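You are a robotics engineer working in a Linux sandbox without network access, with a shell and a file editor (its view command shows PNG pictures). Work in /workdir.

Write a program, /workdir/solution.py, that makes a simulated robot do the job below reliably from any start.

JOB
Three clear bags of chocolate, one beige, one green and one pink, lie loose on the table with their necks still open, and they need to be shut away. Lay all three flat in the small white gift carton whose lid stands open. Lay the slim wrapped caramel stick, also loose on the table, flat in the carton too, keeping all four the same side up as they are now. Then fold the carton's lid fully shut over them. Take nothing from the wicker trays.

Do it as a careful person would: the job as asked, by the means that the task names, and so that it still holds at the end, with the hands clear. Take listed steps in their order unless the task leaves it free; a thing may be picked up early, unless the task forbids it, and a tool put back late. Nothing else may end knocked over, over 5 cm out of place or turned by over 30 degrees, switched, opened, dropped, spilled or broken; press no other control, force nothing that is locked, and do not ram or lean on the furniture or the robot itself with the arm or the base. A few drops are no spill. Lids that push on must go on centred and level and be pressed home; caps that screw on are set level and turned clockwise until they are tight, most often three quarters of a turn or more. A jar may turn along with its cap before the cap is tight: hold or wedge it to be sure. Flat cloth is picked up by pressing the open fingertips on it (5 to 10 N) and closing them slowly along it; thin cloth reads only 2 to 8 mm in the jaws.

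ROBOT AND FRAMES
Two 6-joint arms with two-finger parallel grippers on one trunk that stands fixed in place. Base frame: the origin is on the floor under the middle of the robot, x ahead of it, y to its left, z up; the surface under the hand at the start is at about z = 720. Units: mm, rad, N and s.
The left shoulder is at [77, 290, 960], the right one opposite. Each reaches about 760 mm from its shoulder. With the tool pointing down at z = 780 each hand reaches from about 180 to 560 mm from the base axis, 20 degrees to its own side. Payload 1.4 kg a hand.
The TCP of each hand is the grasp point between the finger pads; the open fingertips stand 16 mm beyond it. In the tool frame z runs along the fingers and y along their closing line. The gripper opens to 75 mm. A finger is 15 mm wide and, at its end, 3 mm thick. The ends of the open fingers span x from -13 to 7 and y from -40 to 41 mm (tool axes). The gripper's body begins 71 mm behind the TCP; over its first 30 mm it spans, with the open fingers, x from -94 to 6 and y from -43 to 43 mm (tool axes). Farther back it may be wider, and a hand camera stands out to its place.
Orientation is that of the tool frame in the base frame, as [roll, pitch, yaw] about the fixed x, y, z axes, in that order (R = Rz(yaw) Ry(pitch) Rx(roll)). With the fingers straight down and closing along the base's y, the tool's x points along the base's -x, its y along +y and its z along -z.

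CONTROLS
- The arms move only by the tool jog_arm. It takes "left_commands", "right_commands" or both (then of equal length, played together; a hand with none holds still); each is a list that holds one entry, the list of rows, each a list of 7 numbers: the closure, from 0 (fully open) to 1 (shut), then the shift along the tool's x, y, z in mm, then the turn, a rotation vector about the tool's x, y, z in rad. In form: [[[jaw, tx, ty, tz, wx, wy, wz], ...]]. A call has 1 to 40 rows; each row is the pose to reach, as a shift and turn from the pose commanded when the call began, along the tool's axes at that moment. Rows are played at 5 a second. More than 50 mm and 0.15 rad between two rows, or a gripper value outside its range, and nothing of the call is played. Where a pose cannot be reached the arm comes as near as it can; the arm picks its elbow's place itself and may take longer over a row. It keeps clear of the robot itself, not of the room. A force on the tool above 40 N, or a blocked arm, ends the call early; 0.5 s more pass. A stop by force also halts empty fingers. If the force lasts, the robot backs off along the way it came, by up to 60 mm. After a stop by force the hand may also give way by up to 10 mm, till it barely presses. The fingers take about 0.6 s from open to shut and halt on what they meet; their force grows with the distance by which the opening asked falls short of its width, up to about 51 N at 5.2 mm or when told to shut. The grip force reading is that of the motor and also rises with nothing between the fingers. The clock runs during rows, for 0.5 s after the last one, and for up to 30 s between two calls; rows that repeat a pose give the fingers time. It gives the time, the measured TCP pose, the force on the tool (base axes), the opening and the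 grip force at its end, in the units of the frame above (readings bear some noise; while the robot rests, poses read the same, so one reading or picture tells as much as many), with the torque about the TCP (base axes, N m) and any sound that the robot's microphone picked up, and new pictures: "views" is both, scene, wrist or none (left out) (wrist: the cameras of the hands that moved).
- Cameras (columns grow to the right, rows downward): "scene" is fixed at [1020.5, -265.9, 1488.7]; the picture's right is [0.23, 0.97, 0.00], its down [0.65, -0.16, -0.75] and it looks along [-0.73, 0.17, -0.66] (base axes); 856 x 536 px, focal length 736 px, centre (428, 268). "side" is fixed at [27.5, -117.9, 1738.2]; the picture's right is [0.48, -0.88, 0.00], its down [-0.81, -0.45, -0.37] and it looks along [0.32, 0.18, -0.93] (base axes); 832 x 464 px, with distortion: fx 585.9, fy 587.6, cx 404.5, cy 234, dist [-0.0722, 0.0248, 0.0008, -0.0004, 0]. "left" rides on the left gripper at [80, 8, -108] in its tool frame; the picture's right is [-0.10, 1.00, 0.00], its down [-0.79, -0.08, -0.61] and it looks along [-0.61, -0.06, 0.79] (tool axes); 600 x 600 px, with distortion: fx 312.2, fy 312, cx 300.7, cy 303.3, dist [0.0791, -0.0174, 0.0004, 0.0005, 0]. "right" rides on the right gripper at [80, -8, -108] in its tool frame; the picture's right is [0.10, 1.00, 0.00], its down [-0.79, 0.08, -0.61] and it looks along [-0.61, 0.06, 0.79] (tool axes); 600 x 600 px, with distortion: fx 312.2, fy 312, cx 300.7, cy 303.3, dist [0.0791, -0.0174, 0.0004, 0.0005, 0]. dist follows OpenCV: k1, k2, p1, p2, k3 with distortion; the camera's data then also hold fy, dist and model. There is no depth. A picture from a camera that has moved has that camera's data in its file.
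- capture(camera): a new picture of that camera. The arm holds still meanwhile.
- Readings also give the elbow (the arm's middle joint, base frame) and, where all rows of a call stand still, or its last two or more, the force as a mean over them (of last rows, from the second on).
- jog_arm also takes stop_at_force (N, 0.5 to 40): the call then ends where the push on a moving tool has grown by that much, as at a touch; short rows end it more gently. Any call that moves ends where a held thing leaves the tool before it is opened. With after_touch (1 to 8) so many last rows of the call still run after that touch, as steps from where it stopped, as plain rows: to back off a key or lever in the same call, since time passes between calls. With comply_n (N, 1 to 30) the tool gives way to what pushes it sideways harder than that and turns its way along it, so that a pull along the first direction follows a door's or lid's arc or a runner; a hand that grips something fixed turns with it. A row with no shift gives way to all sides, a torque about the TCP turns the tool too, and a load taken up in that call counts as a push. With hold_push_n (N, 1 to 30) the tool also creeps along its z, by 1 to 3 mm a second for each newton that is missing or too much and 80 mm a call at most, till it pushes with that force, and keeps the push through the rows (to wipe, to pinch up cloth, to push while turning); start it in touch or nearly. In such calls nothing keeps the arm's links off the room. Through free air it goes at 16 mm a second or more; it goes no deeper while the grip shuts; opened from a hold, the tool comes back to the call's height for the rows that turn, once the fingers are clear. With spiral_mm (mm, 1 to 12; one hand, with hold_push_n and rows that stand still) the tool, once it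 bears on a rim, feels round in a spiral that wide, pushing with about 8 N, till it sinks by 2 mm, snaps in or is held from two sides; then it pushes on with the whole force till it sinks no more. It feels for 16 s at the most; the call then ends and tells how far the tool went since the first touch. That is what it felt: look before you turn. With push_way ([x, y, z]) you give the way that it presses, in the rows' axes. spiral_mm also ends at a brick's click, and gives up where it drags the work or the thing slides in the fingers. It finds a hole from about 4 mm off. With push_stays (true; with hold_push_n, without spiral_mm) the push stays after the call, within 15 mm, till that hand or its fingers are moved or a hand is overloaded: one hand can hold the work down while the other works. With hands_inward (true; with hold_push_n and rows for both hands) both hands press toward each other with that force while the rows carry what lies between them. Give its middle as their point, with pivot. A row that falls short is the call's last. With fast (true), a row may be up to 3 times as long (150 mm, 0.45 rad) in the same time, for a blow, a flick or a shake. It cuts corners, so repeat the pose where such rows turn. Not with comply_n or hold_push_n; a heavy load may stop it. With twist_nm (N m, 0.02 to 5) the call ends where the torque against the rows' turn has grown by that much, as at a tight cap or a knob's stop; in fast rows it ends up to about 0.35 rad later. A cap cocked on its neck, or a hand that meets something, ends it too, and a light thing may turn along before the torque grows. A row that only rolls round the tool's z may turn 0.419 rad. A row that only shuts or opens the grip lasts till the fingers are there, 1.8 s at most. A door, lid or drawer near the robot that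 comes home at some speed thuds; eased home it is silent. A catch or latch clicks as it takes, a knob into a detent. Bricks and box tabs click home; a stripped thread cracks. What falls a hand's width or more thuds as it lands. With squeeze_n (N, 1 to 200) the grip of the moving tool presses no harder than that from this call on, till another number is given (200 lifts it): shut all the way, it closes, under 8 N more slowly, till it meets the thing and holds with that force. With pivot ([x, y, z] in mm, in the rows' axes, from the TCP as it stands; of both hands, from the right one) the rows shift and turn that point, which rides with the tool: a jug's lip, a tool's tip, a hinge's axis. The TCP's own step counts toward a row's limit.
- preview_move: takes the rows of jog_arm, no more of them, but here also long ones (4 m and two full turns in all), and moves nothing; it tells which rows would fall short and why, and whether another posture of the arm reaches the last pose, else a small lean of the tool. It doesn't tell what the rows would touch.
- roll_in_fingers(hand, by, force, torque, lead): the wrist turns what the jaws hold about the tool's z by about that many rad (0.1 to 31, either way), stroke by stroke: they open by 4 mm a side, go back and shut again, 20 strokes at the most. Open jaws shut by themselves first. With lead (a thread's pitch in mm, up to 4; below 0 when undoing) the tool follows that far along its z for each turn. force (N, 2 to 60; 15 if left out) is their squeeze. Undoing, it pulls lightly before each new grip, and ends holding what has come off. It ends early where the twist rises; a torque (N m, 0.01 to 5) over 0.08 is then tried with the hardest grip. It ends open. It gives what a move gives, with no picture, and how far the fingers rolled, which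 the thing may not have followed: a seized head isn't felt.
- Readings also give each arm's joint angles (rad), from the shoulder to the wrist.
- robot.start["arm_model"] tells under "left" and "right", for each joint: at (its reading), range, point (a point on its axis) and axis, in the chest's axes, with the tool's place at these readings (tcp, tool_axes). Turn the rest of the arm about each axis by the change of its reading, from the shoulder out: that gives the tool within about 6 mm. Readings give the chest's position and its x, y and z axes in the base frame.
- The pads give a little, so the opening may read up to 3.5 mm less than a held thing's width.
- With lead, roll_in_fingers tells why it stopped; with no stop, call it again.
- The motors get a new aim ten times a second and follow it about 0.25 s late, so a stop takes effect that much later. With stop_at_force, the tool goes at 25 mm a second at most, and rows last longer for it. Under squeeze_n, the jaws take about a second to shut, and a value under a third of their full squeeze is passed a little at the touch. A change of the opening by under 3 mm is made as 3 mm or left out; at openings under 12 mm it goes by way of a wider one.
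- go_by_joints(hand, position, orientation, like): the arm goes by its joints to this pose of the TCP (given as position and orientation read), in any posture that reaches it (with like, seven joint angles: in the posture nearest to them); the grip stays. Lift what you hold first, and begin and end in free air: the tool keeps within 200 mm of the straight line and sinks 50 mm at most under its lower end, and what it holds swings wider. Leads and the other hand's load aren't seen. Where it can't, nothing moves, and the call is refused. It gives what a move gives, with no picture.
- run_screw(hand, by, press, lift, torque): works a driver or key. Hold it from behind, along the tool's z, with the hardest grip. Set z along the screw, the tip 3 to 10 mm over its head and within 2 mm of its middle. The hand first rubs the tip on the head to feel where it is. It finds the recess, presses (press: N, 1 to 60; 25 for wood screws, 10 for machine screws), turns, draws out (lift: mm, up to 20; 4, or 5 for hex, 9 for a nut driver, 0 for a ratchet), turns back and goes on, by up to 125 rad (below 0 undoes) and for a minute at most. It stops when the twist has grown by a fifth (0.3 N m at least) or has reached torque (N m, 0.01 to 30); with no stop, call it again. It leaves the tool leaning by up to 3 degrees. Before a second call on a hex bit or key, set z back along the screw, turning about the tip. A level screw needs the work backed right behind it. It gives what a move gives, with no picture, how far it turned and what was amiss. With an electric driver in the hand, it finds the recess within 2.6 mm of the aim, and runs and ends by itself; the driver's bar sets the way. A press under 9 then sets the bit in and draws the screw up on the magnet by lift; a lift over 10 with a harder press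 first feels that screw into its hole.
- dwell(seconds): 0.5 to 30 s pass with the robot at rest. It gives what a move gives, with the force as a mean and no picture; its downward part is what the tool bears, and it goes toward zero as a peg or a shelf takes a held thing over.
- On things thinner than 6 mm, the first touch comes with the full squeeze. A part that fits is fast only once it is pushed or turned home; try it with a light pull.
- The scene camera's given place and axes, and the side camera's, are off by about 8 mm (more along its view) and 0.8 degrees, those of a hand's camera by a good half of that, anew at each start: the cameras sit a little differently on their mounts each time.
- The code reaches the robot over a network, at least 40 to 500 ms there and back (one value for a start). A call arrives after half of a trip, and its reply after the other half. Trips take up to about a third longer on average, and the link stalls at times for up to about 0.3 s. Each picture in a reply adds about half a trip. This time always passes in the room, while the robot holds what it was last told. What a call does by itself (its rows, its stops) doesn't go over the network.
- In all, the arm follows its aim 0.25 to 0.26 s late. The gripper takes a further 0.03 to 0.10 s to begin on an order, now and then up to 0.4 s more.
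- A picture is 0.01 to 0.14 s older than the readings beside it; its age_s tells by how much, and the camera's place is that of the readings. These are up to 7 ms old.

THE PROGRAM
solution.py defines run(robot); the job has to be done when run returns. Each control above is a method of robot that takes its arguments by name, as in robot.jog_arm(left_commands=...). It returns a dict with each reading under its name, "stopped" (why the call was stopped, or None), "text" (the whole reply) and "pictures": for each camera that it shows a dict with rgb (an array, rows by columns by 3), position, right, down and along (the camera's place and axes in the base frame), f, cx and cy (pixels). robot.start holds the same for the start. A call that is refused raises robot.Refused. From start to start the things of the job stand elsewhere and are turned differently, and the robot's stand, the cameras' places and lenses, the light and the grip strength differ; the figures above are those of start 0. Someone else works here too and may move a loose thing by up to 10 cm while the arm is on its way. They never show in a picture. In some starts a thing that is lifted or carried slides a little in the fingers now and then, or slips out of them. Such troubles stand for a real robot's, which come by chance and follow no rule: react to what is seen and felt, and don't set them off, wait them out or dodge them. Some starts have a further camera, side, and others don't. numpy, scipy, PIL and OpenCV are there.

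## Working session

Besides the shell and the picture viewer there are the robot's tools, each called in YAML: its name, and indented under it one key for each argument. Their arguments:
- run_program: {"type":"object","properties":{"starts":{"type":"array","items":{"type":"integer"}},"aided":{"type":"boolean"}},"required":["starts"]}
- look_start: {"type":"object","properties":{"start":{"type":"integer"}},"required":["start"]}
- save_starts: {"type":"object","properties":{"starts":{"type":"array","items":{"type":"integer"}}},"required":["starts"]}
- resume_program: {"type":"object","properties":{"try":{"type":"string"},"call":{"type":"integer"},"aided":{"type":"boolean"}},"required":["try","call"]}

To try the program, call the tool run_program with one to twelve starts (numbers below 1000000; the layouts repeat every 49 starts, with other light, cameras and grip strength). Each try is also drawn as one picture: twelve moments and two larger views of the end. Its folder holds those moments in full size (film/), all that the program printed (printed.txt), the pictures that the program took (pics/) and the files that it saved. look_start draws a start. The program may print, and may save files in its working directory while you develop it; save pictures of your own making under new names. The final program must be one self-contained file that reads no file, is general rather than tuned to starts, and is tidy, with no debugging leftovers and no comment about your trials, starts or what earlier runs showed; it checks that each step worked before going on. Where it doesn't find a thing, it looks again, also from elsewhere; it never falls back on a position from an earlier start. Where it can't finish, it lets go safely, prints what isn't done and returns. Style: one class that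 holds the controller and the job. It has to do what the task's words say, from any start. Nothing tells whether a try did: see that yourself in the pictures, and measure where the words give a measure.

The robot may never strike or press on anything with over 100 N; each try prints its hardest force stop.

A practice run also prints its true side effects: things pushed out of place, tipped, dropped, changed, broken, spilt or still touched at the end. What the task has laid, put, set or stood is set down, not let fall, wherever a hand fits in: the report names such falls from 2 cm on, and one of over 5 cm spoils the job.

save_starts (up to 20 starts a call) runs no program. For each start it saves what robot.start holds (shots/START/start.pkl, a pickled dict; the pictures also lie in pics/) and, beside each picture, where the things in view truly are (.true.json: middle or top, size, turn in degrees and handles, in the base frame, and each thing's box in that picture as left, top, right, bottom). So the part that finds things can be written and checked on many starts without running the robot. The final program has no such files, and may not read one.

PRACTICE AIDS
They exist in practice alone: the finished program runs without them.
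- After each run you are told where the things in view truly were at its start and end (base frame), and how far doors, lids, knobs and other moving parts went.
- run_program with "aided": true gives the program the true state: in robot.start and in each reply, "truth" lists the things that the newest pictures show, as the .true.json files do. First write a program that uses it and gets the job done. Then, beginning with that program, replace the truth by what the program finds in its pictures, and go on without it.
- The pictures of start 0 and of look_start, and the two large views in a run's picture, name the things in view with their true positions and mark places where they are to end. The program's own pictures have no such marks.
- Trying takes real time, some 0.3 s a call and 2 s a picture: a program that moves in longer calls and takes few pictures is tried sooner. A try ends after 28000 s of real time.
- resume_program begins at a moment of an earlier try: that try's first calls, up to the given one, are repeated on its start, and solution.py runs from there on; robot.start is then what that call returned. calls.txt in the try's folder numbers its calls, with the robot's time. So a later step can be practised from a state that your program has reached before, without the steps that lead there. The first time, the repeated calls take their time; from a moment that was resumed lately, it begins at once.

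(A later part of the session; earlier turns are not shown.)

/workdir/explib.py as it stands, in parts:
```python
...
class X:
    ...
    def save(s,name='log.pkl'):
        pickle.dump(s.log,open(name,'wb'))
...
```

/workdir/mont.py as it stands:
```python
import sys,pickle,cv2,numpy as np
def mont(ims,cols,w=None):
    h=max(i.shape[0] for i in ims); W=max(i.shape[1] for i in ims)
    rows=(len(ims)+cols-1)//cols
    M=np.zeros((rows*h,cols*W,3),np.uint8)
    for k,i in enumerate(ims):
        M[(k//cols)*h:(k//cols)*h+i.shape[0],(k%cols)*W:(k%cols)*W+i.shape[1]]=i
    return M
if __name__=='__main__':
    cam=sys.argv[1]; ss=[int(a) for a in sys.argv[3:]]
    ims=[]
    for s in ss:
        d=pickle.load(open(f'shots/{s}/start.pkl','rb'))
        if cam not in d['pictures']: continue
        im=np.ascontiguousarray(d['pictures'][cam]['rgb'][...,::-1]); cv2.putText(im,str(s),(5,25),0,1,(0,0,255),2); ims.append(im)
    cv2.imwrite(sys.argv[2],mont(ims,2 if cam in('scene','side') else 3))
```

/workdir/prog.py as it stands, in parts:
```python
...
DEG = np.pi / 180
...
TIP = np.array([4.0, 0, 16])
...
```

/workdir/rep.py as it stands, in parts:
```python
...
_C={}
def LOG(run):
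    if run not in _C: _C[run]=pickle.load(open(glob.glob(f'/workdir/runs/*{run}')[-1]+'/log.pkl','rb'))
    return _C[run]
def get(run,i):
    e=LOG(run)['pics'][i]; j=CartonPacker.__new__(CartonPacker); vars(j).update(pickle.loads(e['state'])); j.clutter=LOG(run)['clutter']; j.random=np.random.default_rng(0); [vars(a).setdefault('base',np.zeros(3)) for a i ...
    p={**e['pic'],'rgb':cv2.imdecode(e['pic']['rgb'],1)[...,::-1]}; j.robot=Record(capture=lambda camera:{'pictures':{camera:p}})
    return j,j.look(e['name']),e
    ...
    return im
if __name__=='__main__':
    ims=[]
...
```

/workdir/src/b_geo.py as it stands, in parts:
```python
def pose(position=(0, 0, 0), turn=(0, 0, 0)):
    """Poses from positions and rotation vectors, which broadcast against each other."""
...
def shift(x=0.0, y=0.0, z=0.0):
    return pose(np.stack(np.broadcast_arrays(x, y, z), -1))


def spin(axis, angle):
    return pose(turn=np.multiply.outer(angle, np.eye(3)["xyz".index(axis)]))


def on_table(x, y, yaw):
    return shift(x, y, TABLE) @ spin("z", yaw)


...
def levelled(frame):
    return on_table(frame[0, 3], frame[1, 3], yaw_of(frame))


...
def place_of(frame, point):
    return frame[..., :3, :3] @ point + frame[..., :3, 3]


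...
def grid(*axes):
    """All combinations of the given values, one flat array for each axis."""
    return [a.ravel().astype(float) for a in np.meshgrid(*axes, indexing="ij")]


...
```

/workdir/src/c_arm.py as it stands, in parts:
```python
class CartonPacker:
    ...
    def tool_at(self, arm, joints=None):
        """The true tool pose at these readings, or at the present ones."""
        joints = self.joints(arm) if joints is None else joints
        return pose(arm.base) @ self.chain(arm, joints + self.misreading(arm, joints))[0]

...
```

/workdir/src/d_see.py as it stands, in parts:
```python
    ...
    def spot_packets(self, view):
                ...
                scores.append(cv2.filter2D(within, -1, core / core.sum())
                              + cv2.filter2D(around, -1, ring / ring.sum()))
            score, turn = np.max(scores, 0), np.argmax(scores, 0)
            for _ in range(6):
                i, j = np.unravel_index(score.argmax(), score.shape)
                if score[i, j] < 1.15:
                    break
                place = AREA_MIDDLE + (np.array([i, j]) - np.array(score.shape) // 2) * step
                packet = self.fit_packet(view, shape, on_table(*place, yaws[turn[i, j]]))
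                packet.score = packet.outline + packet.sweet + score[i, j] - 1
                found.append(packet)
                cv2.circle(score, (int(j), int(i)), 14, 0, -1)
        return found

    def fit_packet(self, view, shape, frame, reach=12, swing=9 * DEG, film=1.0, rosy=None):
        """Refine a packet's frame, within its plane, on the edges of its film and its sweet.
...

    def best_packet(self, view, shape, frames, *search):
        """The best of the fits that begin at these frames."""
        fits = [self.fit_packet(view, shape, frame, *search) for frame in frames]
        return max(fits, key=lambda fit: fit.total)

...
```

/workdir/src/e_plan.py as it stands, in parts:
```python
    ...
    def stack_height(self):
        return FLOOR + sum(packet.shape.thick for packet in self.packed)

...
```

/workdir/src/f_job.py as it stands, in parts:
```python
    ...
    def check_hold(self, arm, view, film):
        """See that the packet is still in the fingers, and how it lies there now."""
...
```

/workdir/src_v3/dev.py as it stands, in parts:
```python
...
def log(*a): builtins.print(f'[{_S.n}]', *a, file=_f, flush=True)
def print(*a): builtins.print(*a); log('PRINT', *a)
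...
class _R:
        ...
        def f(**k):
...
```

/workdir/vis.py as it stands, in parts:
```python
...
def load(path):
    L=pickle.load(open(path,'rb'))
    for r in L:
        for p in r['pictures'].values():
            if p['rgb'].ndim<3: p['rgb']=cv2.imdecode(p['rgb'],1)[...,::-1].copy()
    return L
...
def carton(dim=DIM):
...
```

run_program:
  starts: [8,19,21,24,27,60]
  aided: true

```text
start 8: the program ran to its end; ended at 769 s after 340 calls; force stops 0; side effects: none; picture: runs/018_start8/film.png
truly, at the start (base frame, mm): filled almond bag middle [434.0, -136.0, 724.0], turned -158.0 degrees; gift carton top [479.0, 56.0, 722.0], turned -113.0 degrees; filled matcha bag middle [541.0, -234.0, 724.0], turned 3.0 degrees; filled strawberry bag middle [442.0, 255.0, 724.0], turned 55.0 degrees; spare caramel slim stick middle [686.0, 236.0, 723.0], turned -42.0 degrees; gift carton lid middle [447.0, -21.0, 810.0], turned to 120.1 degrees (shut 0.0, open 150.0); gift carton middle [479.0, 56.0, 739.0], turned -113.0 degrees
truly, at the end (base frame, mm): filled almond bag middle [505.0, 60.0, 745.0], turned 68.0 degrees; gift carton top [490.0, 57.0, 722.0], turned -112.0 degrees; filled matcha bag middle [503.0, 54.0, 737.0], turned 68.0 degrees; filled strawberry bag middle [492.0, 57.0, 728.0], turned 67.0 degrees; spare caramel slim stick middle [510.0, 59.0, 753.0], turned -107.0 degrees; gift carton lid middle [491.0, 60.0, 759.0], turned to -0.0 degrees (shut 0.0, open 150.0); berry cake middle [535.0, -434.0, 760.0], turned -88.0 degrees; cake menu card middle [502.0, -481.0, 757.0], turned -88.0 degrees; berry cake middle [564.0, -433.0, 759.0], turned -88.0 degrees; pistachio cake middle [543.0, -490.0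, 761.0], turned -88.0 degrees; lemon cake middle [601.0, -428.0, 762.0], turned -88.0 degrees; pistachio cake middle [573.0, -489.0, 761.0], turned -89.0 degrees; gift carton middle [490.0, 57.0, 739.0], turned -112.0 degrees; lemon cake middle [630.0, -426.0, 762.0], turned -88.0 degrees; white cake middle [604.0, -483.0, 762.0], turned -88.0 degrees; tart menu card middle [506.0, -579.0, 749.0], turned -89.0 degrees
truly, parts that move: gift carton lid turns from 0 (shut) to 150 (open) degrees: 120.1 at the start, -0 to 120.9 on the way, -0 at the end; spray bottle trigger turns from 0 (shut) to 20 (open) degrees: -0 at the start, -0 to -0 on the way, -0 at the end
Setback: the bag is not where it was seen.
Setback: the bag lies askew in the right hand.
Setback: the bag lies askew in the right hand.
Setback: the bag does not come to rest where it should.
The job is done.

start 19: the program ran to its end; ended at 444 s after 196 calls; force stops 0; side effects: none; picture: runs/018_start19/film.png
truly, at the start (base frame, mm): filled almond bag middle [408.0, -130.0, 724.0], turned -87.0 degrees; gift carton top [349.0, 63.0, 722.0], turned 156.0 degrees; filled matcha bag middle [414.0, -201.0, 724.0], turned 87.0 degrees; filled strawberry bag middle [351.0, 302.0, 724.0], turned -96.0 degrees; spare caramel slim stick middle [662.0, 206.0, 723.0], turned -31.0 degrees; gift carton lid middle [272.0, 98.0, 810.0], turned to 120.1 degrees (shut 0.0, open 150.0); cake menu card middle [408.0, -386.0, 757.0], turned -87.0 degrees; tart menu card middle [414.0, -484.0, 749.0], turned -87.0 degrees; pistachio cake middle [449.0, -394.0, 761.0], turned -87.0 degrees; milk tart middle [454.0, -500.0, 760.0], turned -87.0 degrees; berry cake middle [439.0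, -339.0, 760.0], turned -86.0 degrees; gift carton middle [349.0, 63.0, 739.0], turned 156.0 degrees; pistachio cake middle [479.0, -392.0, 761.0], turned -87.0 degrees; berry cake middle [468.0, -337.0, 759.0], turned -87.0 degrees; dark cake middle [492.0, -445.0, 757.0], turned -86.0 degrees; hojicha tart middle [488.0, -499.0, 761.0], turned -88.0 degrees
truly, at the end (base frame, mm): filled almond bag middle [349.0, 64.0, 737.0], turned -24.0 degrees; gift carton top [350.0, 63.0, 722.0], turned 155.0 degrees; filled matcha bag middle [351.0, 64.0, 746.0], turned 154.0 degrees; filled strawberry bag middle [345.0, 60.0, 728.0], turned 155.0 degrees; spare caramel slim stick middle [342.0, 42.0, 755.0], turned 156.0 degrees; gift carton lid middle [353.0, 62.0, 761.0], turned to 2.3 degrees (shut 0.0, open 150.0); berry cake middle [439.0, -339.0, 760.0], turned -86.0 degrees; cake menu card middle [408.0, -386.0, 757.0], turned -87.0 degrees; berry cake middle [468.0, -337.0, 759.0], turned -87.0 degrees; pistachio cake middle [449.0, -394.0, 761.0], turned -87.0 degrees; lemon cake middle [505.0, -331.0, 762.0], turned -86.0 degrees; pistachio cake middle [479.0, -392.0, 761.0], turned -87.0 degrees; white cake middle [510.0, -385.0, 762.0], turned -87.0 degrees; lemon cake middle [533.0, -327.0, 762.0], turned -87.0 degrees; tart menu card middle [414.0, -484.0, 749.0], turned -87.0 degrees; dark cake middle [492.0, -445.0, 757.0], turned -86.0 degrees
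truly, parts that move: gift carton lid turns from 0 (shut) to 150 (open) degrees: 120.1 at the start, 0.9 to 120.7 on the way, 2.3 at the end
The job is done.

start 21: the program ran to its end; ended at 464 s after 204 calls; force stops 0; side effects: none; picture: runs/018_start21/film.png
truly, at the start (base frame, mm): filled almond bag middle [358.0, -22.0, 724.0], turned 89.0 degrees; gift carton top [291.0, 103.0, 722.0], turned 105.0 degrees; filled matcha bag middle [455.0, -175.0, 724.0], turned -117.0 degrees; filled strawberry bag middle [421.0, 232.0, 724.0], turned 85.0 degrees; spare caramel slim stick middle [565.0, 308.0, 723.0], turned 3.0 degrees; gift carton lid middle [270.0, 184.0, 810.0], turned to 120.1 degrees (shut 0.0, open 150.0); gift carton middle [291.0, 103.0, 739.0], turned 105.0 degrees; berry cake middle [402.0, -382.0, 760.0], turned -84.0 degrees; berry cake middle [431.0, -379.0, 759.0], turned -85.0 degrees
truly, at the end (base frame, mm): filled almond bag middle [289.0, 104.0, 728.0], turned 104.0 degrees; gift carton top [291.0, 99.0, 722.0], turned 104.0 degrees; filled matcha bag middle [292.0, 100.0, 745.0], turned -76.0 degrees; filled strawberry bag middle [290.0, 98.0, 737.0], turned 103.0 degrees; spare caramel slim stick middle [280.0, 95.0, 753.0], turned 112.0 degrees; gift carton lid middle [292.0, 96.0, 759.0], turned to -0.0 degrees (shut 0.0, open 150.0); berry cake middle [402.0, -382.0, 760.0], turned -84.0 degrees; berry cake middle [431.0, -379.0, 759.0], turned -85.0 degrees; cake menu card middle [372.0, -430.0, 757.0], turned -85.0 degrees; lemon cake middle [467.0, -371.0, 762.0], turned -84.0 degrees; pistachio cake middle [414.0, -437.0, 761.0], turned -85.0 degrees; pistachio cake middle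 [444.0, -434.0, 761.0], turned -85.0 degrees; lemon cake middle [496.0, -367.0, 762.0], turned -85.0 degrees; white cake middle [474.0, -425.0, 762.0], turned -85.0 degrees; lemon cake middle [525.0, -364.0, 764.0], turned -84.0 degrees; white cake middle [506.0, -420.0, 764.0], turned -84.0 degrees
truly, parts that move: gift carton lid turns from 0 (shut) to 150 (open) degrees: 120.1 at the start, -0 to 120.8 on the way, -0 at the end
The job is done.

start 24: the program ran to its end; ended at 515 s after 195 calls; force stops 0; side effects: none; picture: runs/018_start24/film.png
truly, at the start (base frame, mm): filled almond bag middle [582.0, -26.0, 724.0], turned 67.0 degrees; gift carton top [378.0, 17.0, 722.0], turned -56.0 degrees; filled matcha bag middle [564.0, -214.0, 724.0], turned -11.0 degrees; filled strawberry bag middle [300.0, 174.0, 724.0], turned -39.0 degrees; spare caramel slim stick middle [385.0, 267.0, 723.0], turned -152.0 degrees; gift carton lid middle [425.0, -53.0, 810.0], turned to 120.1 degrees (shut 0.0, open 150.0); gift carton middle [378.0, 17.0, 739.0], turned -56.0 degrees; sponge middle [399.0, 527.0, 736.0]
truly, at the end (base frame, mm): filled almond bag middle [381.0, 17.0, 745.0], turned 123.0 degrees; gift carton top [378.0, 18.0, 722.0], turned -56.0 degrees; filled matcha bag middle [388.0, 22.0, 737.0], turned -57.0 degrees; filled strawberry bag middle [381.0, 17.0, 728.0], turned -56.0 degrees; spare caramel slim stick middle [371.0, 9.0, 753.0], turned 124.0 degrees; gift carton lid middle [376.0, 20.0, 759.0], turned to -0.0 degrees (shut 0.0, open 150.0); spray bottle trigger middle [483.0, 626.0, 945.0], turned to -0.0 degrees (shut 0.0, open 20.0); sponge middle [399.0, 527.0, 736.0]; gift carton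 middle [378.0, 18.0, 739.0], turned -56.0 degrees; spray bottle middle [519.0, 633.0, 855.0], turned 11.0 degrees
truly, parts that move: gift carton lid turns from 0 (shut) to 150 (open) degrees: 120.1 at the start, -0 to 120.7 on the way, -0 at the end; spray bottle trigger turns from 0 (shut) to 20 (open) degrees: -0 at the start, -0 to -0 on the way, -0 at the end
The job is done.

start 27: the program ran to its end; ended at 553 s after 235 calls; force stops 0; side effects: spare stick doesn't lie flat; picture: runs/018_start27/film.png
truly, at the start (base frame, mm): filled almond bag middle [199.0, -59.0, 724.0], turned 72.0 degrees; gift carton top [430.0, 62.0, 722.0], turned 177.0 degrees; filled matcha bag middle [333.0, -265.0, 724.0], turned 156.0 degrees; filled strawberry bag middle [339.0, 339.0, 724.0], turned -134.0 degrees; spare caramel slim stick middle [498.0, 234.0, 723.0], turned -11.0 degrees; gift carton lid middle [346.0, 65.0, 810.0], turned to 120.1 degrees (shut 0.0, open 150.0); gift carton middle [430.0, 62.0, 739.0], turned 177.0 degrees; berry cake middle [265.0, -425.0, 760.0], turned -95.0 degrees; berry cake middle [295.0, -427.0, 759.0], turned -96.0 degrees; lemon cake middle [331.0, -427.0, 762.0], turned -95.0 degrees; blueberry name card middle [549.0, -262.0, 734.0], turned -98.0 degrees; lemon cake middle [360.0, -428.0, 762.0], turned -96.0 degrees
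truly, at the end (base frame, mm): gift carton top [435.0, 63.0, 722.0], turned 177.0 degrees; filled matcha bag middle [437.0, 72.0, 739.0], turned -1.0 degrees; spare caramel slim stick middle [446.0, 44.0, 753.0], turned -174.0 degrees; gift carton lid middle [438.0, 63.0, 764.0], turned to 5.7 degrees (shut 0.0, open 150.0); lemon cake middle [331.0, -427.0, 762.0], turned -95.0 degrees; lemon cake middle [360.0, -428.0, 762.0], turned -96.0 degrees; berry cake middle [295.0, -427.0, 759.0], turned -96.0 degrees; lemon cake middle [390.0, -430.0, 764.0], turned -95.0 degrees; berry cake middle [265.0, -425.0, 760.0], turned -95.0 degrees; white cake middle [328.0, -481.0, 762.0], turned -96.0 degrees; white cake middle [360.0, -482.0, 764.0], turned -95.0 degrees; white cake middle [391.0, -484.0, 768.0], turned -95.0 degrees; pistachio cake middle [296.0, -484.0, 761.0], turned -96.0 degrees; pistachio cake middle [267.0, -481.0, 761.0], turned -96.0 degrees; cake menu card middle [227.0, -466.0, 757.0], turned -96.0 degrees; dark cake middle [383.0, -534.0, 766.0], turned -96.0 degrees
truly, parts that move: gift carton lid turns from 0 (shut) to 150 (open) degrees: 120.1 at the start, 0.9 to 120.7 on the way, 5.7 at the end; spray bottle trigger turns from 0 (shut) to 20 (open) degrees: -0 at the start, -0 to -0 on the way, -0 at the end
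Setback: the lid stands 7 degrees open.
Setback: the lid stands 6 degrees open.
The job is done.

start 60: the program ran to its end; ended at 606 s after 241 calls; force stops 0; side effects: none; picture: runs/018_start60/film.png
truly, at the start (base frame, mm): filled almond bag middle [428.0, 67.0, 724.0], turned 105.0 degrees; gift carton top [331.0, 207.0, 722.0], turned 131.0 degrees; filled matcha bag middle [355.0, -149.0, 724.0], turned -104.0 degrees; filled strawberry bag middle [375.0, 515.0, 724.0], turned -30.0 degrees; spare caramel slim stick middle [617.0, 376.0, 723.0], turned -34.0 degrees; gift carton lid middle [276.0, 270.0, 810.0], turned to 120.1 degrees (shut 0.0, open 150.0); berry cake middle [408.0, -359.0, 760.0], turned -84.0 degrees; cake menu card middle [379.0, -407.0, 757.0], turned -84.0 degrees; berry cake middle [437.0, -356.0, 759.0], turned -84.0 degrees; pistachio cake middle [421.0, -414.0, 761.0], turned -84.0 degrees; lemon cake middle [473.0, -348.0, 762.0], turned -84.0 degrees; pistachio cake middle [450.0, -411.0, 761.0], turned -84.0 degrees; lemon cake middle [502.0, -343.0, 762.0], turned -84.0 degrees; white cake middle [481.0, -402.0, 762.0], turned -84.0 degrees; gift carton middle [331.0, 207.0, 739.0], turned 131.0 degrees; white cake middle [512.0, -397.0, 764.0], turned -84.0 degrees
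truly, at the end (base frame, mm): filled almond bag middle [300.0, 243.0, 728.0], turned 151.0 degrees; gift carton top [300.0, 243.0, 722.0], turned 151.0 degrees; filled matcha bag middle [307.0, 254.0, 745.0], turned -29.0 degrees; filled strawberry bag middle [304.0, 246.0, 737.0], turned -28.0 degrees; spare caramel slim stick middle [308.0, 253.0, 753.0], turned -28.0 degrees; gift carton lid middle [303.0, 242.0, 759.0], turned to -0.0 degrees (shut 0.0, open 150.0); berry cake middle [408.0, -360.0, 760.0], turned -84.0 degrees; gift carton middle [300.0, 243.0, 739.0], turned 151.0 degrees; berry cake middle [437.0, -356.0, 759.0], turned -84.0 degrees; cake menu card middle [380.0, -408.0, 756.0], turned -84.0 degrees; pistachio cake middle [421.0, -415.0, 761.0], turned -84.0 degrees; lemon cake middle [473.0, -349.0, 762.0], turned -84.0 degrees; pistachio cake middle [450.0, -412.0, 761.0], turned -84.0 degrees; lemon cake middle [502.0, -344.0, 762.0], turned -84.0 degrees; white cake middle [481.0, -403.0, 762.0], turned -84.0 degrees; lemon cake middle [531.0, -341.0, 763.0], turned -84.0 degrees
truly, parts that move: gift carton lid turns from 0 (shut) to 150 (open) degrees: 120.1 at the start, -0 to 120.8 on the way, -0 at the end; spray bottle trigger turns from 0 (shut) to 20 (open) degrees: -0 at the start, -0 to -0 on the way, -0 at the end
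Setback: the bag is not where it was seen.
Setback: the bag lies askew in the right hand.
The job is done.
```

```bash
cd /workdir && rm -rf runs/*/pics; export OMP_NUM_THREADS=1 OPENBLAS_NUM_THREADS=1; for s in 19 27; do echo == $s; grep -E " lay |count_in|lower|set_jaw w[1-9]|plan_fold|lid[0-9]\.|Setback" runs/018_start$s/out.txt | sed 's/  */ /g; s/carton ERR.*//; s/fit_packet//; s/ rot.*//; s/ o0.* moved/ /' | cut -c1-115 | tail -n +9; done
```

```text
== 19
[89]  p30 lay [ 1. -1. 0.]/-1.5 ERR almond [-0.3 -1.3 1.1]/0.2 sz8 tilt0
[98] lower h0.3 d[0.8 0.4]
[102]  p31 lay [ 2. -0. 0.]/-0.0 ERR almond [ 2.1 -1.6 -0.5]/0.5 sz8 tilt0
[102] count_in True [ 0.5 -5.7 12.5]/-90.1 
[119] lower h0.5 d[0.8 0.4]
[120] set_jaw w41.5
[124]  p39 lay [-0. 0. 0.]/1.5 ERR matcha [4.4 0.6 3.3]/2.6 sz8 tilt1
[136] lower h1.2 d[1. 3.9]
[140]  p40 lay [-7. 0.2 0. ]/-1.5 ERR matcha [-2.9 0.9 0. ]/0.6 sz8 tilt0
[140] count_in True [ 0.6 -8.9 21. ]/88.4 
[157] lower h3.5 d[ 5.7 -1.9]
[158] set_jaw w28.4
[163]  p48 lay [-0. 0. 0.]/-0.0 ERR matcha [-6. 0.9 44.4]/2.1 sz8 tilt0
[172] lower h0.8 d[ 1.1 -2.2]
[176]  p49 lay [ 7. -0.8 0. ]/1.5 ERR caramel [-8.5 1.2 -2.5]/0.6 sz7 tilt3
[176] count_in True [-1.4 12.5 29.5]/91.5 
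[181] plan_fold 0.0 left x[-0. -1. -0.1] z[ 0. 0.1 -1. ]
[191] lower h3.5 d[ 1.7 -1.8]
[194] fit_carton p54 left met100 share1.00 lid0.0 ERR [-2.7 2.4 4.7]/0.6
[194] fit_carton p54 left met58 share1.00 lid3.2 ERR [-1.9 2.4 1.5]/0.5
== 27
[94]  p31 lay [-2. 0. -0.]/0.0 ERR matcha [-5. -1.6 6.5]/1.6 sz8 tilt3
[105] lower h4.3 d[1.1 2.7]
[109]  p32 lay [8. 0.6 0. ]/-3.0 ERR matcha [ 4.6 -1.2 -0.5]/0.3 sz8 tilt0
[109] count_in True [ 0.6 -13.9 12.5]/-93.0 
[124] lower h7.5 d[1.1 1.1]
[125] set_jaw w42.9
[129]  p40 lay [-4. -0.8 0. ]/-3.0 ERR strawberry [13.9 4.9 59.4]/178.3 sz8 tilt0
[139] lower h2.7 d[5.3 3.8]
[143]  p41 lay [4.7 5.3 0. ]/3.0 ERR matcha [0.9 0.4 8. ]/3.4 sz8 tilt0
[143] count_in True [ 1.7 -13.3 21. ]/-86.8 
[160] lower h1.6 d[0.5 0.9]
[161] set_jaw w28.1
[166]  p49 lay [-2. -0.1 0. ]/1.5 ERR caramel [-3.7 4.2 4.9]/-0.1 sz7 tilt1
[175] lower h3.6 d[ 3.4 -0.9]
[179]  p50 lay [ 5. -3. 0.]/-0.0 ERR caramel [-0.6 4.2 -1.5]/0.8 sz7 tilt7
[179] count_in True [ 0.2 10. 29.5]/89.9 
[184] plan_fold 0.0 left x[-0. -1. -0.1] z[ 0. 0.1 -1. ]
[194] lower h5.7 d[ 3.9 -0. ]
[197] fit_carton p55 left met108 share0.86 lid0.0 ERR [-3.4 1.6 14.9]/0.9
[197] fit_carton p55 left met82 share1.00 lid6.8 ERR [-4.2 1.9 1.9]/0.5
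[197] PRINT Setback: the lid stands 7 degrees open.
[203] track_carton [435.4 63.2 720. ]/177.7 lid6.8 ERR [-2.4 -0.3 0. ]/0.7
[203] plan_fold 0.0 left x[-0. -1. -0.1] z[ 0. 0.1 -1. ]
[212] lower h5.2 d[0.5 0.8]
[215] fit_carton p60 left met108 share0.86 lid0.0 ERR [-3. 1.1 13. ]/1.1
[215] fit_carton p60 left met84 share1.00 lid6.1 ERR [-3.5 1.4 1.5]/0.7
[215] PRINT Setback: the lid stands 6 degrees open.
[221] track_carton [436.4 63.6 720. ]/177.8 lid6.1 ERR [-1.3 -0.6 0. ]/0.8
[221] plan_fold 0.0 left x[-0. -1. -0.1] z[ 0. 0.1 -1. ]
[230] lower h5.2 d[0.2 0.8]
[233] fit_carton p65 left met111 share0.90 lid0.0 ERR [-2.9 0.4 12.8]/1.1
[233] fit_carton p65 left met83 share0.99 lid5.8 ERR [-3.7 0.7 1.3]/0.7
```

```bash
cd /workdir && export OMP_NUM_THREADS=1 OPENBLAS_NUM_THREADS=1; cat > t30.py <<'E'
from rep import *
N=['filled almond bag','filled matcha bag','filled strawberry bag','spare caramel slim stick']
def stack(e):
    t=e['truth']['gift carton']; C=inv(on_table(*t.get('top',t.get('centre'))[:2],t['yaw']*DEG)); o=[]
    for n in N:
        t=e['truth'][n]; f=C@shift(*t['centre'])@spin('z',(t['yaw']+90)*DEG); sa=-13 if 'stick' in n else -20
        o.append((f[2,3],f"x{f[0,3]:3.0f} y{f[1,3]:3.0f} z{f[2,3]:2.0f} sw{place_of(f,[sa,0,0])[1]:3.0f}{'+' if f[1,0]>0 else '-'} t{t.get('tilt')}"))
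    return ' | '.join(s for z,s in sorted(o))
for p in sorted(sum([glob.glob(f'runs/{a}*/log.pkl') for a in sys.argv[1:]],[])):
    run=p.split('/')[1]; L=LOG(run)['pics']; k=[i for i,e in enumerate(L) if e['why']=='lay']
    print(f'{run[1:3]}_{run[9:]:3}',stack(L[k[-1]])); del L; import rep; rep._C.clear()
E
python3 t30.py 015 016 018; python3 rep.py 018_start27 32 41 50 018_start19 49 018_start27 65
```

```text
15_10  x  3 y  5 z 8 sw 25- t0 | x -1 y  6 z17 sw-14+ t0 | x -3 y -1 z25 sw 19- t0 | x -4 y -6 z33 sw  7- t0
15_18  x  3 y  1 z 8 sw-19+ t0 | x -2 y -2 z17 sw 18- t0 | x -5 y -4 z25 sw 16- t0 | x -2 y  6 z33 sw -7+ t0
15_2   x  4 y  5 z 8 sw-15+ t0 | x -2 y  9 z17 sw-11+ t0 | x -5 y  0 z25 sw 19- t0 | x  1 y 10 z33 sw 23- t0
15_22  x -0 y  3 z 8 sw-17+ t0 | x -1 y -9 z17 sw 11- t0 | x -3 y 13 z25 sw -7+ t0 | x -7 y 19 z33 sw  6+ t0
15_6   x  4 y -4 z 8 sw 16- t0 | x  2 y-10 z17 sw 10- t0 | x  2 y-10 z25 sw-30+ t0 | x -4 y -8 z33 sw  5- t0
15_9   x -1 y -3 z 8 sw 17- t0 | x -1 y  0 z17 sw-20+ t0 | x  1 y -4 z25 sw 16- t0 | x -3 y 18 z33 sw  5+ t0
16_1   x  2 y -2 z 8 sw-22+ t0 | x  3 y 13 z17 sw -7+ t0 | x  4 y  1 z25 sw 21- t0 | x  1 y-19 z33 sw -6- t0
16_13  x -3 y  1 z 8 sw-19+ t0 | x  1 y -1 z17 sw-21+ t0 | x  1 y -4 z25 sw-24+ t0 | x  1 y -4 z33 sw  9- t0
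16_14  x -0 y  3 z 8 sw-17+ t0 | x -1 y  5 z17 sw-15+ t0 | x  4 y -1 z25 sw-21+ t0 | x  5 y 11 z33 sw -2+ t0
16_23  x  3 y  5 z 8 sw-15+ t0 | x-12 y  4 z17 sw-16+ t0 | x -7 y  4 z25 sw 24- t0 | x  0 y  9 z33 sw 22- t0
16_26  x  6 y  5 z 8 sw 25- t0 | x  0 y 11 z17 sw -9+ t0 | x -2 y  8 z25 sw-12+ t0 | x  2 y 19 z33 sw 32- t0
16_5   x  1 y  1 z 8 sw 21- t0 | x  3 y  2 z17 sw-18+ t0 | x -0 y  1 z25 sw-19+ t0 | x  1 y  7 z33 sw -6+ t0
18_19  x  3 y  5 z 8 sw-15+ t0 | x  1 y -0 z17 sw 20- t0 | x  0 y -1 z25 sw-21+ t0 | x -1 y 24 z36 sw 11+ t3
18_21  x  5 y  1 z 8 sw-19+ t0 | x -1 y  1 z17 sw-19+ t0 | x  2 y -1 z25 sw 19- t0 | x -1 y 12 z33 sw -1+ t0
18_24  x  3 y  2 z 8 sw-18+ t0 | x  2 y 11 z17 sw -9+ t0 | x  3 y  2 z25 sw 22- t0 | x  4 y-11 z33 sw  2- t0
18_27  x  1 y  0 z 8 sw-20+ t0 | x  3 y-12 z17 sw  8- t0 | x  6 y-28 z32 sw -8- t7 | x  0 y 13 z35 sw  0+ t7
18_60  x -1 y -0 z 8 sw-20+ t0 | x -3 y -4 z17 sw 16- t0 | x -2 y-13 z25 sw  7- t0 | x -3 y-12 z33 sw  1- t0
18_8   x -1 y  2 z 8 sw 22- t0 | x -2 y 13 z17 sw 33- t0 | x -8 y 13 z25 sw 33- t0 | x -9 y 18 z33 sw  5+ t0
```

View /workdir/v/a.png

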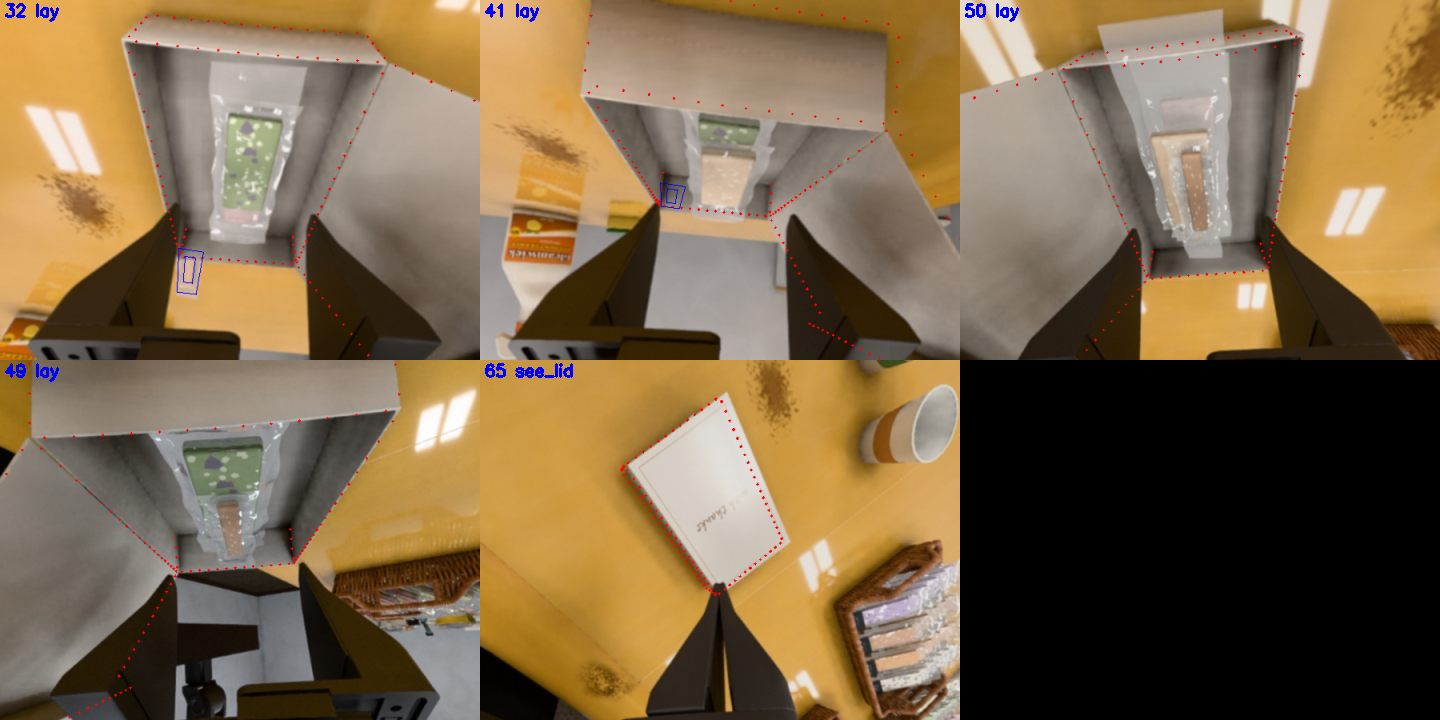

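```bash
cd /workdir && export OMP_NUM_THREADS=1 OPENBLAS_NUM_THREADS=1; sed -i "s/j.random=np.random.default_rng(0);/j.random=np.random.default_rng(0); vars(j).setdefault('home',np.eye(4));/" rep.py; cat > t31.py <<'E'
from rep import *
import rep
N=['filled almond bag','filled matcha bag','filled strawberry bag','spare caramel slim stick']
def TC(e): t=e['truth']['gift carton']; return on_table(*t.get('top',t.get('centre'))[:2],t['yaw']*DEG)
def TP(e,n): t=e['truth'][n]; return shift(*t['centre'])@shift(z=-4)@spin('z',(t['yaw']+90)*DEG)
def cases(run):
    L=LOG(run)['pics']
    for i in range(len(L)-2):
        if [e['why'] for e in L[i:i+3]]==['pick','lay','lay']:
            j,v,e=get(run,i); a=j.arms[v.name]; f=j.tool_at(a)@a.held.frame
            n=min((n for n in N if n in e['truth']),key=lambda n:norm((TP(e,n)-f)[:3,3])); yield i,n
def one(run):
    out=[]
    for i,n in cases(run):
        j0,v0,e0=get(run,i); h0=j0.arms[v0.name].held.frame
        j,v,e=get(run,i+1); a=j.arms[v.name]; h1=a.held.frame; T=j.tool_at(a)
        j.check_hold(a,v,0.0); h2=a.held.frame
        j2,v2,e2=get(run,i+2); C=j2.carton.frame
        true=inv(TC(e))@TP(e,n); err=lambda h:(inv(true)@inv(C)@T@h)[0,3]
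        true2=inv(TC(e2))@TP(e2,n); s=np.sign(true2[1,0])
        seen=j2.fit_packet(v2,a.held.shape,shift(z=j2.stack_height())@levelled(j2.stray.frame),18,15.5*DEG,0.0,a.held.rosy)
        out.append([int(run[:3]),int(run[9:]),i,N.index(n),np.arcsin(-inv(h0)[2,0])/DEG,np.sign(inv(h0)[0,0]),place_of(inv(h0),TIP)[0],err(h0),err(h1),err(h2),(inv(true2)@inv(C)@j2.stray.frame)[0,3],s*true2[1,3],(inv(true2)@inv(C)@seen.frame)[0,3],e['truth'][n].get('tilt',0),s*(inv(TC(e))@C)[1,3]])
    rep._C.clear(); return out
RUNS=sorted(os.path.basename(os.path.dirname(p)) for p in glob.glob('runs/01[0256789]*/log.pkl'))
if __name__=='__main__':
    from multiprocessing import Pool
    R=np.array(sum(Pool(2).map(one,RUNS),[])); np.save('t31.npy',R); np.set_printoptions(precision=0,linewidth=200)
    print('run st pic n pitch face along | e_plan e_pick e_lay e_release TRUE_neckward e_seen tilt e_carton')
    print(R[np.argsort(-abs(R[:,11]-3))[:22]].round().astype(int))
    np.set_printoptions(precision=1)
    for f in(1,-1):
        for lo,hi in((-50,0),(0,16),(16,50)):
            r=R[(R[:,5]==f)&(R[:,4]>lo+.1)&(R[:,4]<=hi+.1)]; print(f,lo,hi,len(r),'mean',r[:,7:].mean(0),'sd',r[:,7:].std(0))
E
python3 t31.py
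```

```text
run st pic n pitch face along | e_plan e_pick e_lay e_release TRUE_neckward e_seen tilt e_carton
[[ 18  27  39   0  45  -1 -28 -26 -20 -24 -20  29 -16   5   2]
 [ 16  26  68   3  45   1   5   8  17  18  13 -19  -2   2  -4]
 [ 18  19  47   3  45  -1 -12 -18 -19 -19 -18  24 -11   2   3]
 [ 16   1  74   3   7  -1 -12 -18   0 -15 -16  19  -3   8   0]
 [ 15  22  53   3  45  -1 -12 -13 -20 -12 -11  19  -9   1   1]
 [ 15   9  59   3  30  -1 -12   0  -6 -11 -10  18  -1   1   1]
 [ 18   8  75   3  45  -1 -12  -7 -14 -11  -9  18   6   5   1]
 [ 12  16  29   1  30   1 -12  -9   5   6   7 -12  -1   1  -4]
 [ 12  29  51   3  23  -1 -12  -4  -3  -7  -6  17   0   2  -1]
 [ 18   8  42   1  45   1 -12  15  11  17  13 -11  -5   1  -1]
 [ 15   6  38   0  30   1 -12   1   4   6   9 -11  -4   0  -1]
 [ 18   8  66   0  45   1 -12   7  25  24   9 -11  -6   1  -4]
 [ 15   2  58   3  38   1 -12   4   6   6   6 -10 -10   1   0]
 [ 16  23  66   3  38   1 -12  -9   4   5   4  -9 -10   1   0]
 [ 16   1  29   1  15  -1 -12  -1  -1  -8  -6  13   6   3  -1]
 [ 10   7  49   2  30  -1 -12   8  -4  -6  -6  13   3   4   1]
 [ 18  27  48   3   7  -1 -12  -4  -4  -5  -8  13  -3   1   3]
 [ 15  22  44   0  38  -1 -12   2  -8 -11  -9  13   0   1  -2]
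 [ 17  12 112   1  38   1 -12  -6 -11 -12 -11  12  -3 179   2]
 [ 10   7  20   0  30   1 -12 -29 -16 -14 -15  12 -25   1  18]
 [ 18  60  56   1  30  -1 -12  -3  -4  -9  -7  12   1   1   0]
 [ 18  60  65   3  30  -1 -12  -7  -6  -9  -8  12   2   1  -2]]
1 -50 0 6 mean [-4.   0.4  1.4  1.3  2.1 -0.   1.2  1.1] sd [4.6 1.  0.5 1.7 1.8 1.2 0.4 1.6]
1 0 16 24 mean [-0.6  0.2  0.3 -0.4  2.3 -1.6  2.2 -0.5] sd [2.9 2.8 3.1 3.7 4.2 1.7 3.  1.8]
1 16 50 19 mean [-0.8  3.6  4.3  2.8 -3.7 -5.7 10.4  0.5] sd [ 9.1  8.4  8.7  6.9  8.   5.1 39.8  4.4]
-1 -50 0 19 mean [ 1.2  0.  -0.3  0.2  2.1  1.7  2.3 -2. ] sd [4.5 2.7 1.7 2.2 2.1 1.9 2.6 1.5]
-1 0 16 37 mean [-2.7 -1.2 -1.8 -1.6  5.5  1.3  2.1 -0. ] sd [4.2 1.6 3.6 3.9 4.2 2.3 4.  1.6]
-1 16 50 21 mean [-2.  -6.8 -6.2 -5.2 12.2 -0.2  1.7  0.5] sd [9.  6.1 7.  6.7 6.5 5.9 1.3 1.5]
```

```bash
cd /workdir && export OMP_NUM_THREADS=1 OPENBLAS_NUM_THREADS=1; cat > t32.py <<'E'
from t31 import *
K=np.arange(-4,11)*0.02; NOD=np.arange(-2,3)*3*DEG
def one(run):
    out=[]
    for i,n in cases(run):
        j2,v2,e2=get(run,i+2); C=j2.carton.frame
        j,v,e=get(run,i+1); a=j.arms[v.name]; T=j.tool_at(a); true=inv(T)@C@inv(TC(e))@TP(e,n)   # true held frame
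        if abs((inv(TC(e))@C)[:2,3]).max()>8 or e['truth'][n].get('tilt',0)>90: continue
        rec=dict(run=run,i=i,n=n,true=true)
        for k,film in((0,1.0),(1,0.0)):
            j,v,e=get(run,i+k); a=j.arms[v.name]; T=j.tool_at(a); rec[f'prior{k}']=a.held.frame
            j.check_hold(a,v,film); f=T@a.held.frame; rec[f'old{k}']=a.held.frame; ray=(v.camera-f)[:3,3]
            sq=Record(**vars(a.held.shape)); sq.film,sq.sweet=np.array([sq.film,sq.sweet])*[1,.9]
            F=[j.fit_packet(v,sq,pose(ray*q)@f@spin('y',nod),8,1.6*DEG,film,a.held.rosy) for q in K for nod in NOD]
            rec[f'fit{k}']=np.array([inv(T)@x.frame for x in F]); rec[f'tot{k}']=np.array([x.total for x in F]); rec[f'sw{k}']=np.array([x.sweet for x in F])
        out.append(rec)
    rep._C.clear(); return out
if __name__=='__main__':
    from multiprocessing import Pool
    pickle.dump(sum(Pool(2).map(one,RUNS,1),[]),open('t32.pkl','wb'))
E
time python3 t32.py; cat > t33.py <<'E'
from t32 import *
R=pickle.load(open('t32.pkl','rb')); np.set_printoptions(precision=1)
q,nod=grid(K,NOD); P=np.array([np.arcsin(-inv(r['prior0'])[2,0])/DEG for r in R]); S=np.array([np.sign(inv(r['prior0'])[0,0]) for r in R]); ST=np.array(['stick' in r['n'] for r in R])
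def show(name,f):
    e=S*np.array([(inv(r['true'])@f(r))[0,3] for r in R])
    print(f'{name:12}',' | '.join(f"{e[m].mean():5.1f} {e[m].std():4.1f} {abs(e[m]).max():3.0f}" for st in(0,1) for lo,hi in((-50,16),(16,31),(31,50)) for m in[(ST==st)&(P>lo)&(P<=hi)]))
show('plan',lambda r:r['prior0'])
for k in '01':
    show('old'+k,lambda r:r['old'+k])
    show('z'+k,lambda r:r['fit'+k][np.argmax(r['tot'+k]-9*abs(nod)/DEG)])
    show('znod'+k,lambda r:r['fit'+k][np.argmax(r['tot'+k])])
    print('  k mean',[q[[np.argmax(r['tot'+k]) for r,s,p in zip(R,ST,P) if s==st and p<16]].mean().round(3) for st in(0,1)],'min sweet',np.sort([r['sw'+k][np.argmax(r['tot'+k])] for r in R])[:6].round(2).tolist())
E
python3 t33.py
```

```text
plan          -0.0  4.0  15 |  -0.2  4.9  11 |   3.7 10.8  26 |   2.8  5.9  18 |   1.4  3.5   7 |   3.4 11.3  18
old0           0.6  2.1  10 |   3.0  1.7   6 |  11.3  6.8  25 |   0.5  2.8   5 |   2.9  2.4   6 |  10.8  8.3  20
z0             1.3  1.4   5 |   3.7  6.7  29 |   7.6  4.5  12 |   6.4  7.5  19 |   5.5  6.5  21 |  12.9  8.2  26
znod0          0.3  2.2   9 |  -1.8  2.4   7 |   3.7  5.1  11 |   6.1  8.9  32 |  11.1  5.3  21 |  11.3 10.0  26
  k mean [np.float64(-0.001), np.float64(0.041)] min sweet [0.38999998569488525, 0.41999998688697815, 0.46000000834465027, 0.46000000834465027, 0.47999998927116394, 0.5600000023841858]
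old1           0.7  2.3   8 |   3.7  2.9   9 |   9.2 10.9  24 |   2.8  5.1  15 |   5.2  4.3  11 |   9.8  7.0  19
z1            -2.7  2.1   8 |  -2.1  4.8  11 |   6.8 12.1  24 |   2.6  7.0  22 |   4.7  2.1   7 |   9.9 10.4  34
znod1         -3.2  2.2  11 |  -4.0  2.6   8 |  10.6 13.3  37 |   4.4  3.9  13 |   3.8  4.0   7 |   9.3  5.9  22
  k mean [np.float64(-0.042), np.float64(0.024)] min sweet [0.47999998927116394, 0.5299999713897705, 0.550000011920929, 0.5600000023841858, 0.5799999833106995, 0.6000000238418579]
real	4m12.889s
user	8m20.142s
sys	0m0.735s
```

```bash
cd /workdir && export OMP_NUM_THREADS=1 OPENBLAS_NUM_THREADS=1; cat > t34.py <<'E'
from rep import *
for run in sys.argv[1:]:
    last=None
    for i,e in enumerate(LOG(run)['pics']):
        t=e['truth']['gift carton']; c=np.r_[t.get('top',t.get('centre'))[:2],t['yaw']]
        if last is not None and abs(c-last).max()>2.5: print(run,i,e['call'],e['why'],c-last)
        last=c
E
python3 t34.py 018_start60 018_start8 016_start26; grep -E "plan_|Setback|TEXT| pick |refind" runs/018_start60/out.txt | sed 's/  */ /g; s/best_packet//; s/fit_packet//; s/ sz8//' | cut -c1-120 | head -22; echo;  grep -B3 "Setback" runs/018_start8/out.txt | sed 's/  */ /g; s/best_packet//; s/fit_packet//; s/ sz8//; s/ rot.*F/ F/' | cut -c1-120
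```

```text
018_start60 45 131 lay [-34.  38.  20.]
018_start8 68 274 lay [4. 1. 1.]
016_start26 22 69 lay [3. 3. 0.]
016_start26 70 228 lay [ 3. -2.  0.]
016_start26 75 247 see_lid [ 3. -1.  0.]
[35] plan_grip 0.0 left p7 s0 l0 a-12 w70 
[37]  p18 refind o0.82 s0.57 r0.04 t1.31 ERR almond [ 6.8 -0.9 8. ]/-0.0 tilt0
[37] plan_grip 0.0 left p7 s0 l0 a-12 w70 
[40]  p19 refind o0.76 s0.64 r0.05 t1.30 ERR almond [6.8 2.1 5. ]/-0.0 tilt0
[50]  p20 pick o0.69 s0.70 r0.05 c1.00 t1.90 moved[1. 0. 0.]/-0.0 ERR almond [7.5 3.6 2.8]/0.8 tilt1
[70] plan_grip 0.2 left p7 s0 l0 a-12 w70 
[72]  p27 refind o0.84 s0.75 r0.18 t1.51 ERR strawberry [0. 2.5 8. ]/1.5 tilt0
[72] plan_grip 0.3 left p7 s10 l0 a-12 w74 
[75]  p28 refind o0.85 s0.69 r0.19 t1.42 ERR strawberry [-1.3 3.2 8. ]/1.5 tilt0
[85]  p29 pick o0.55 s0.80 r0.19 c0.92 t1.75 moved[ 3.9 -1.4 0. ]/-6.0 ERR strawberry [2.1 2. 3.2]/1.5 tilt1
[104] plan_grip 0.9 left p30 s-10 l0 a-12 w74 
[106]  p36 refind o0.70 s0.78 r-0.12 t1.39 ERR matcha [-10.1 -6.5 8. ]/2.0 tilt0
[106] plan_grip 0.7 left p30 s-10 l0 a-12 w74 
[109]  p37 refind o0.13 s0.34 r0.02 t0.46 ERR matcha [-4.8 78.6 -7. ]/12.5 tilt0
[109] PRINT Setback: the bag is not where it was seen.
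[116] plan_grip 1.8 right p45 s-10 l0 a5 w74 
[118]  p42 refind o0.74 s0.85 r-0.14 t1.46 ERR matcha [-5.2 -4.8 8. ]/2.0 tilt0
[118] plan_grip 2.3 right p45 s-20 l0 a5 w75 
[120]  p43 refind o0.68 s0.56 r-0.11 t1.18 ERR matcha [-13.2 -0.9 5. ]/-1.0 tilt0
[129]  p44 pick o0.07 s0.44 r-0.11 c0.62 t0.85 moved[-14.9 -1.8 0. ]/3.0 ERR matcha [-33.6 -4.8 3.9]/2.6 tilt12
[131] PRINT Setback: the bag lies askew in the right hand.
[156] plan_grip 0.6 left p30 s0 l0 a-12 w70 

[40]  p18 refind o0.79 s0.78 r0.17 t1.50 ERR strawberry [ 4.2 -0.1 8. ]/0.5 tilt0
[40] plan_grip 0.0 left p15 s0 l0 a-12 w70 
[43]  p19 refind o0.13 s0.32 r0.00 t0.42 ERR strawberry [56.7 43.6 -4. ]/5.0 tilt0
[43] PRINT Setback: the bag is not where it was seen.
--
[101] lower h2.5 d[-1.2 0.7] F[-4.4, -0.4, 1.8]
[102] set_jaw w42.2
[104]  p35 pick o0.36 s0.33 r0.05 c1.00 t1.22 moved[ 0. -1. 0.]/1.5 ERR almond [ 5.3 -0.1 3.4]/1.5 tilt1
[104] PRINT Setback: the bag lies askew in the right hand.
--
[174] lower h2.2 d[1.9 0.6] F[0.9, 0.0, 0.8]
[175] set_jaw w43.3
[177]  p51 pick o0.24 s0.31 r0.04 c1.00 t1.14 moved[1. 2. 0.]/0.0 ERR almond [8.5 2.8 2.5]/0.1 tilt0
[177] PRINT Setback: the bag lies askew in the right hand.
--
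[214] fit_carton p59 right met66 share0.94 lid121.0 ERR [-1. 3.1 1. ]/0.0
[217] slide miss[ 1.6 -0.1 1.8]
[221] lower h13.9 d[3.4 2.4] F[-8.5, -9.2, 1.4]
[221] PRINT Setback: the bag does not come to rest where it should.
```

```bash
cd /workdir && export OMP_NUM_THREADS=1 OPENBLAS_NUM_THREADS=1; grep -E "^\[12[1-9]\]" runs/018_start60/out.txt | cut -c1-100|head -3; grep -E "^\[(2[01].|19.)\]" runs/018_start8/out.txt | grep -E "plan_grip|pick|lay" | sed 's/  */ /g' | cut -c1-130; python3 rep.py 018_start60 43 44 45 018_start8 35 51 59
```

```text
[126] lower h1.4 d[ 1.  -0.2] rot[ 0.2 -0.9 -0.7] F[-2.9, -0.1, 2.6]
[127] set_jaw w41.7
[129] fit_packet p44 pick o0.07 s0.44 r-0.11 c0.62 t0.85 moved[-14.9  -1.8   0. ]/3.0 ERR matcha [-3
[196] plan_grip 1.2 right p45 s0 l0 a-12 w70 
[198] plan_grip 1.2 right p45 s0 l0 a-12 w70 
[211] fit_packet p58 pick o0.33 s0.45 r0.04 c1.00 t1.34 moved[11. 1. 0.]/0.0 ERR almond [16.4 2.8 2.5]/-0.5 sz8 tilt1
[214] fit_packet p59 lay o0.09 s0.53 r0.04 c0.99 t1.10 moved[18. -0.9 0. ]/-3.0 ERR almond [31.8 -1.4 7.1]/-3.8 sz8 tilt7
```

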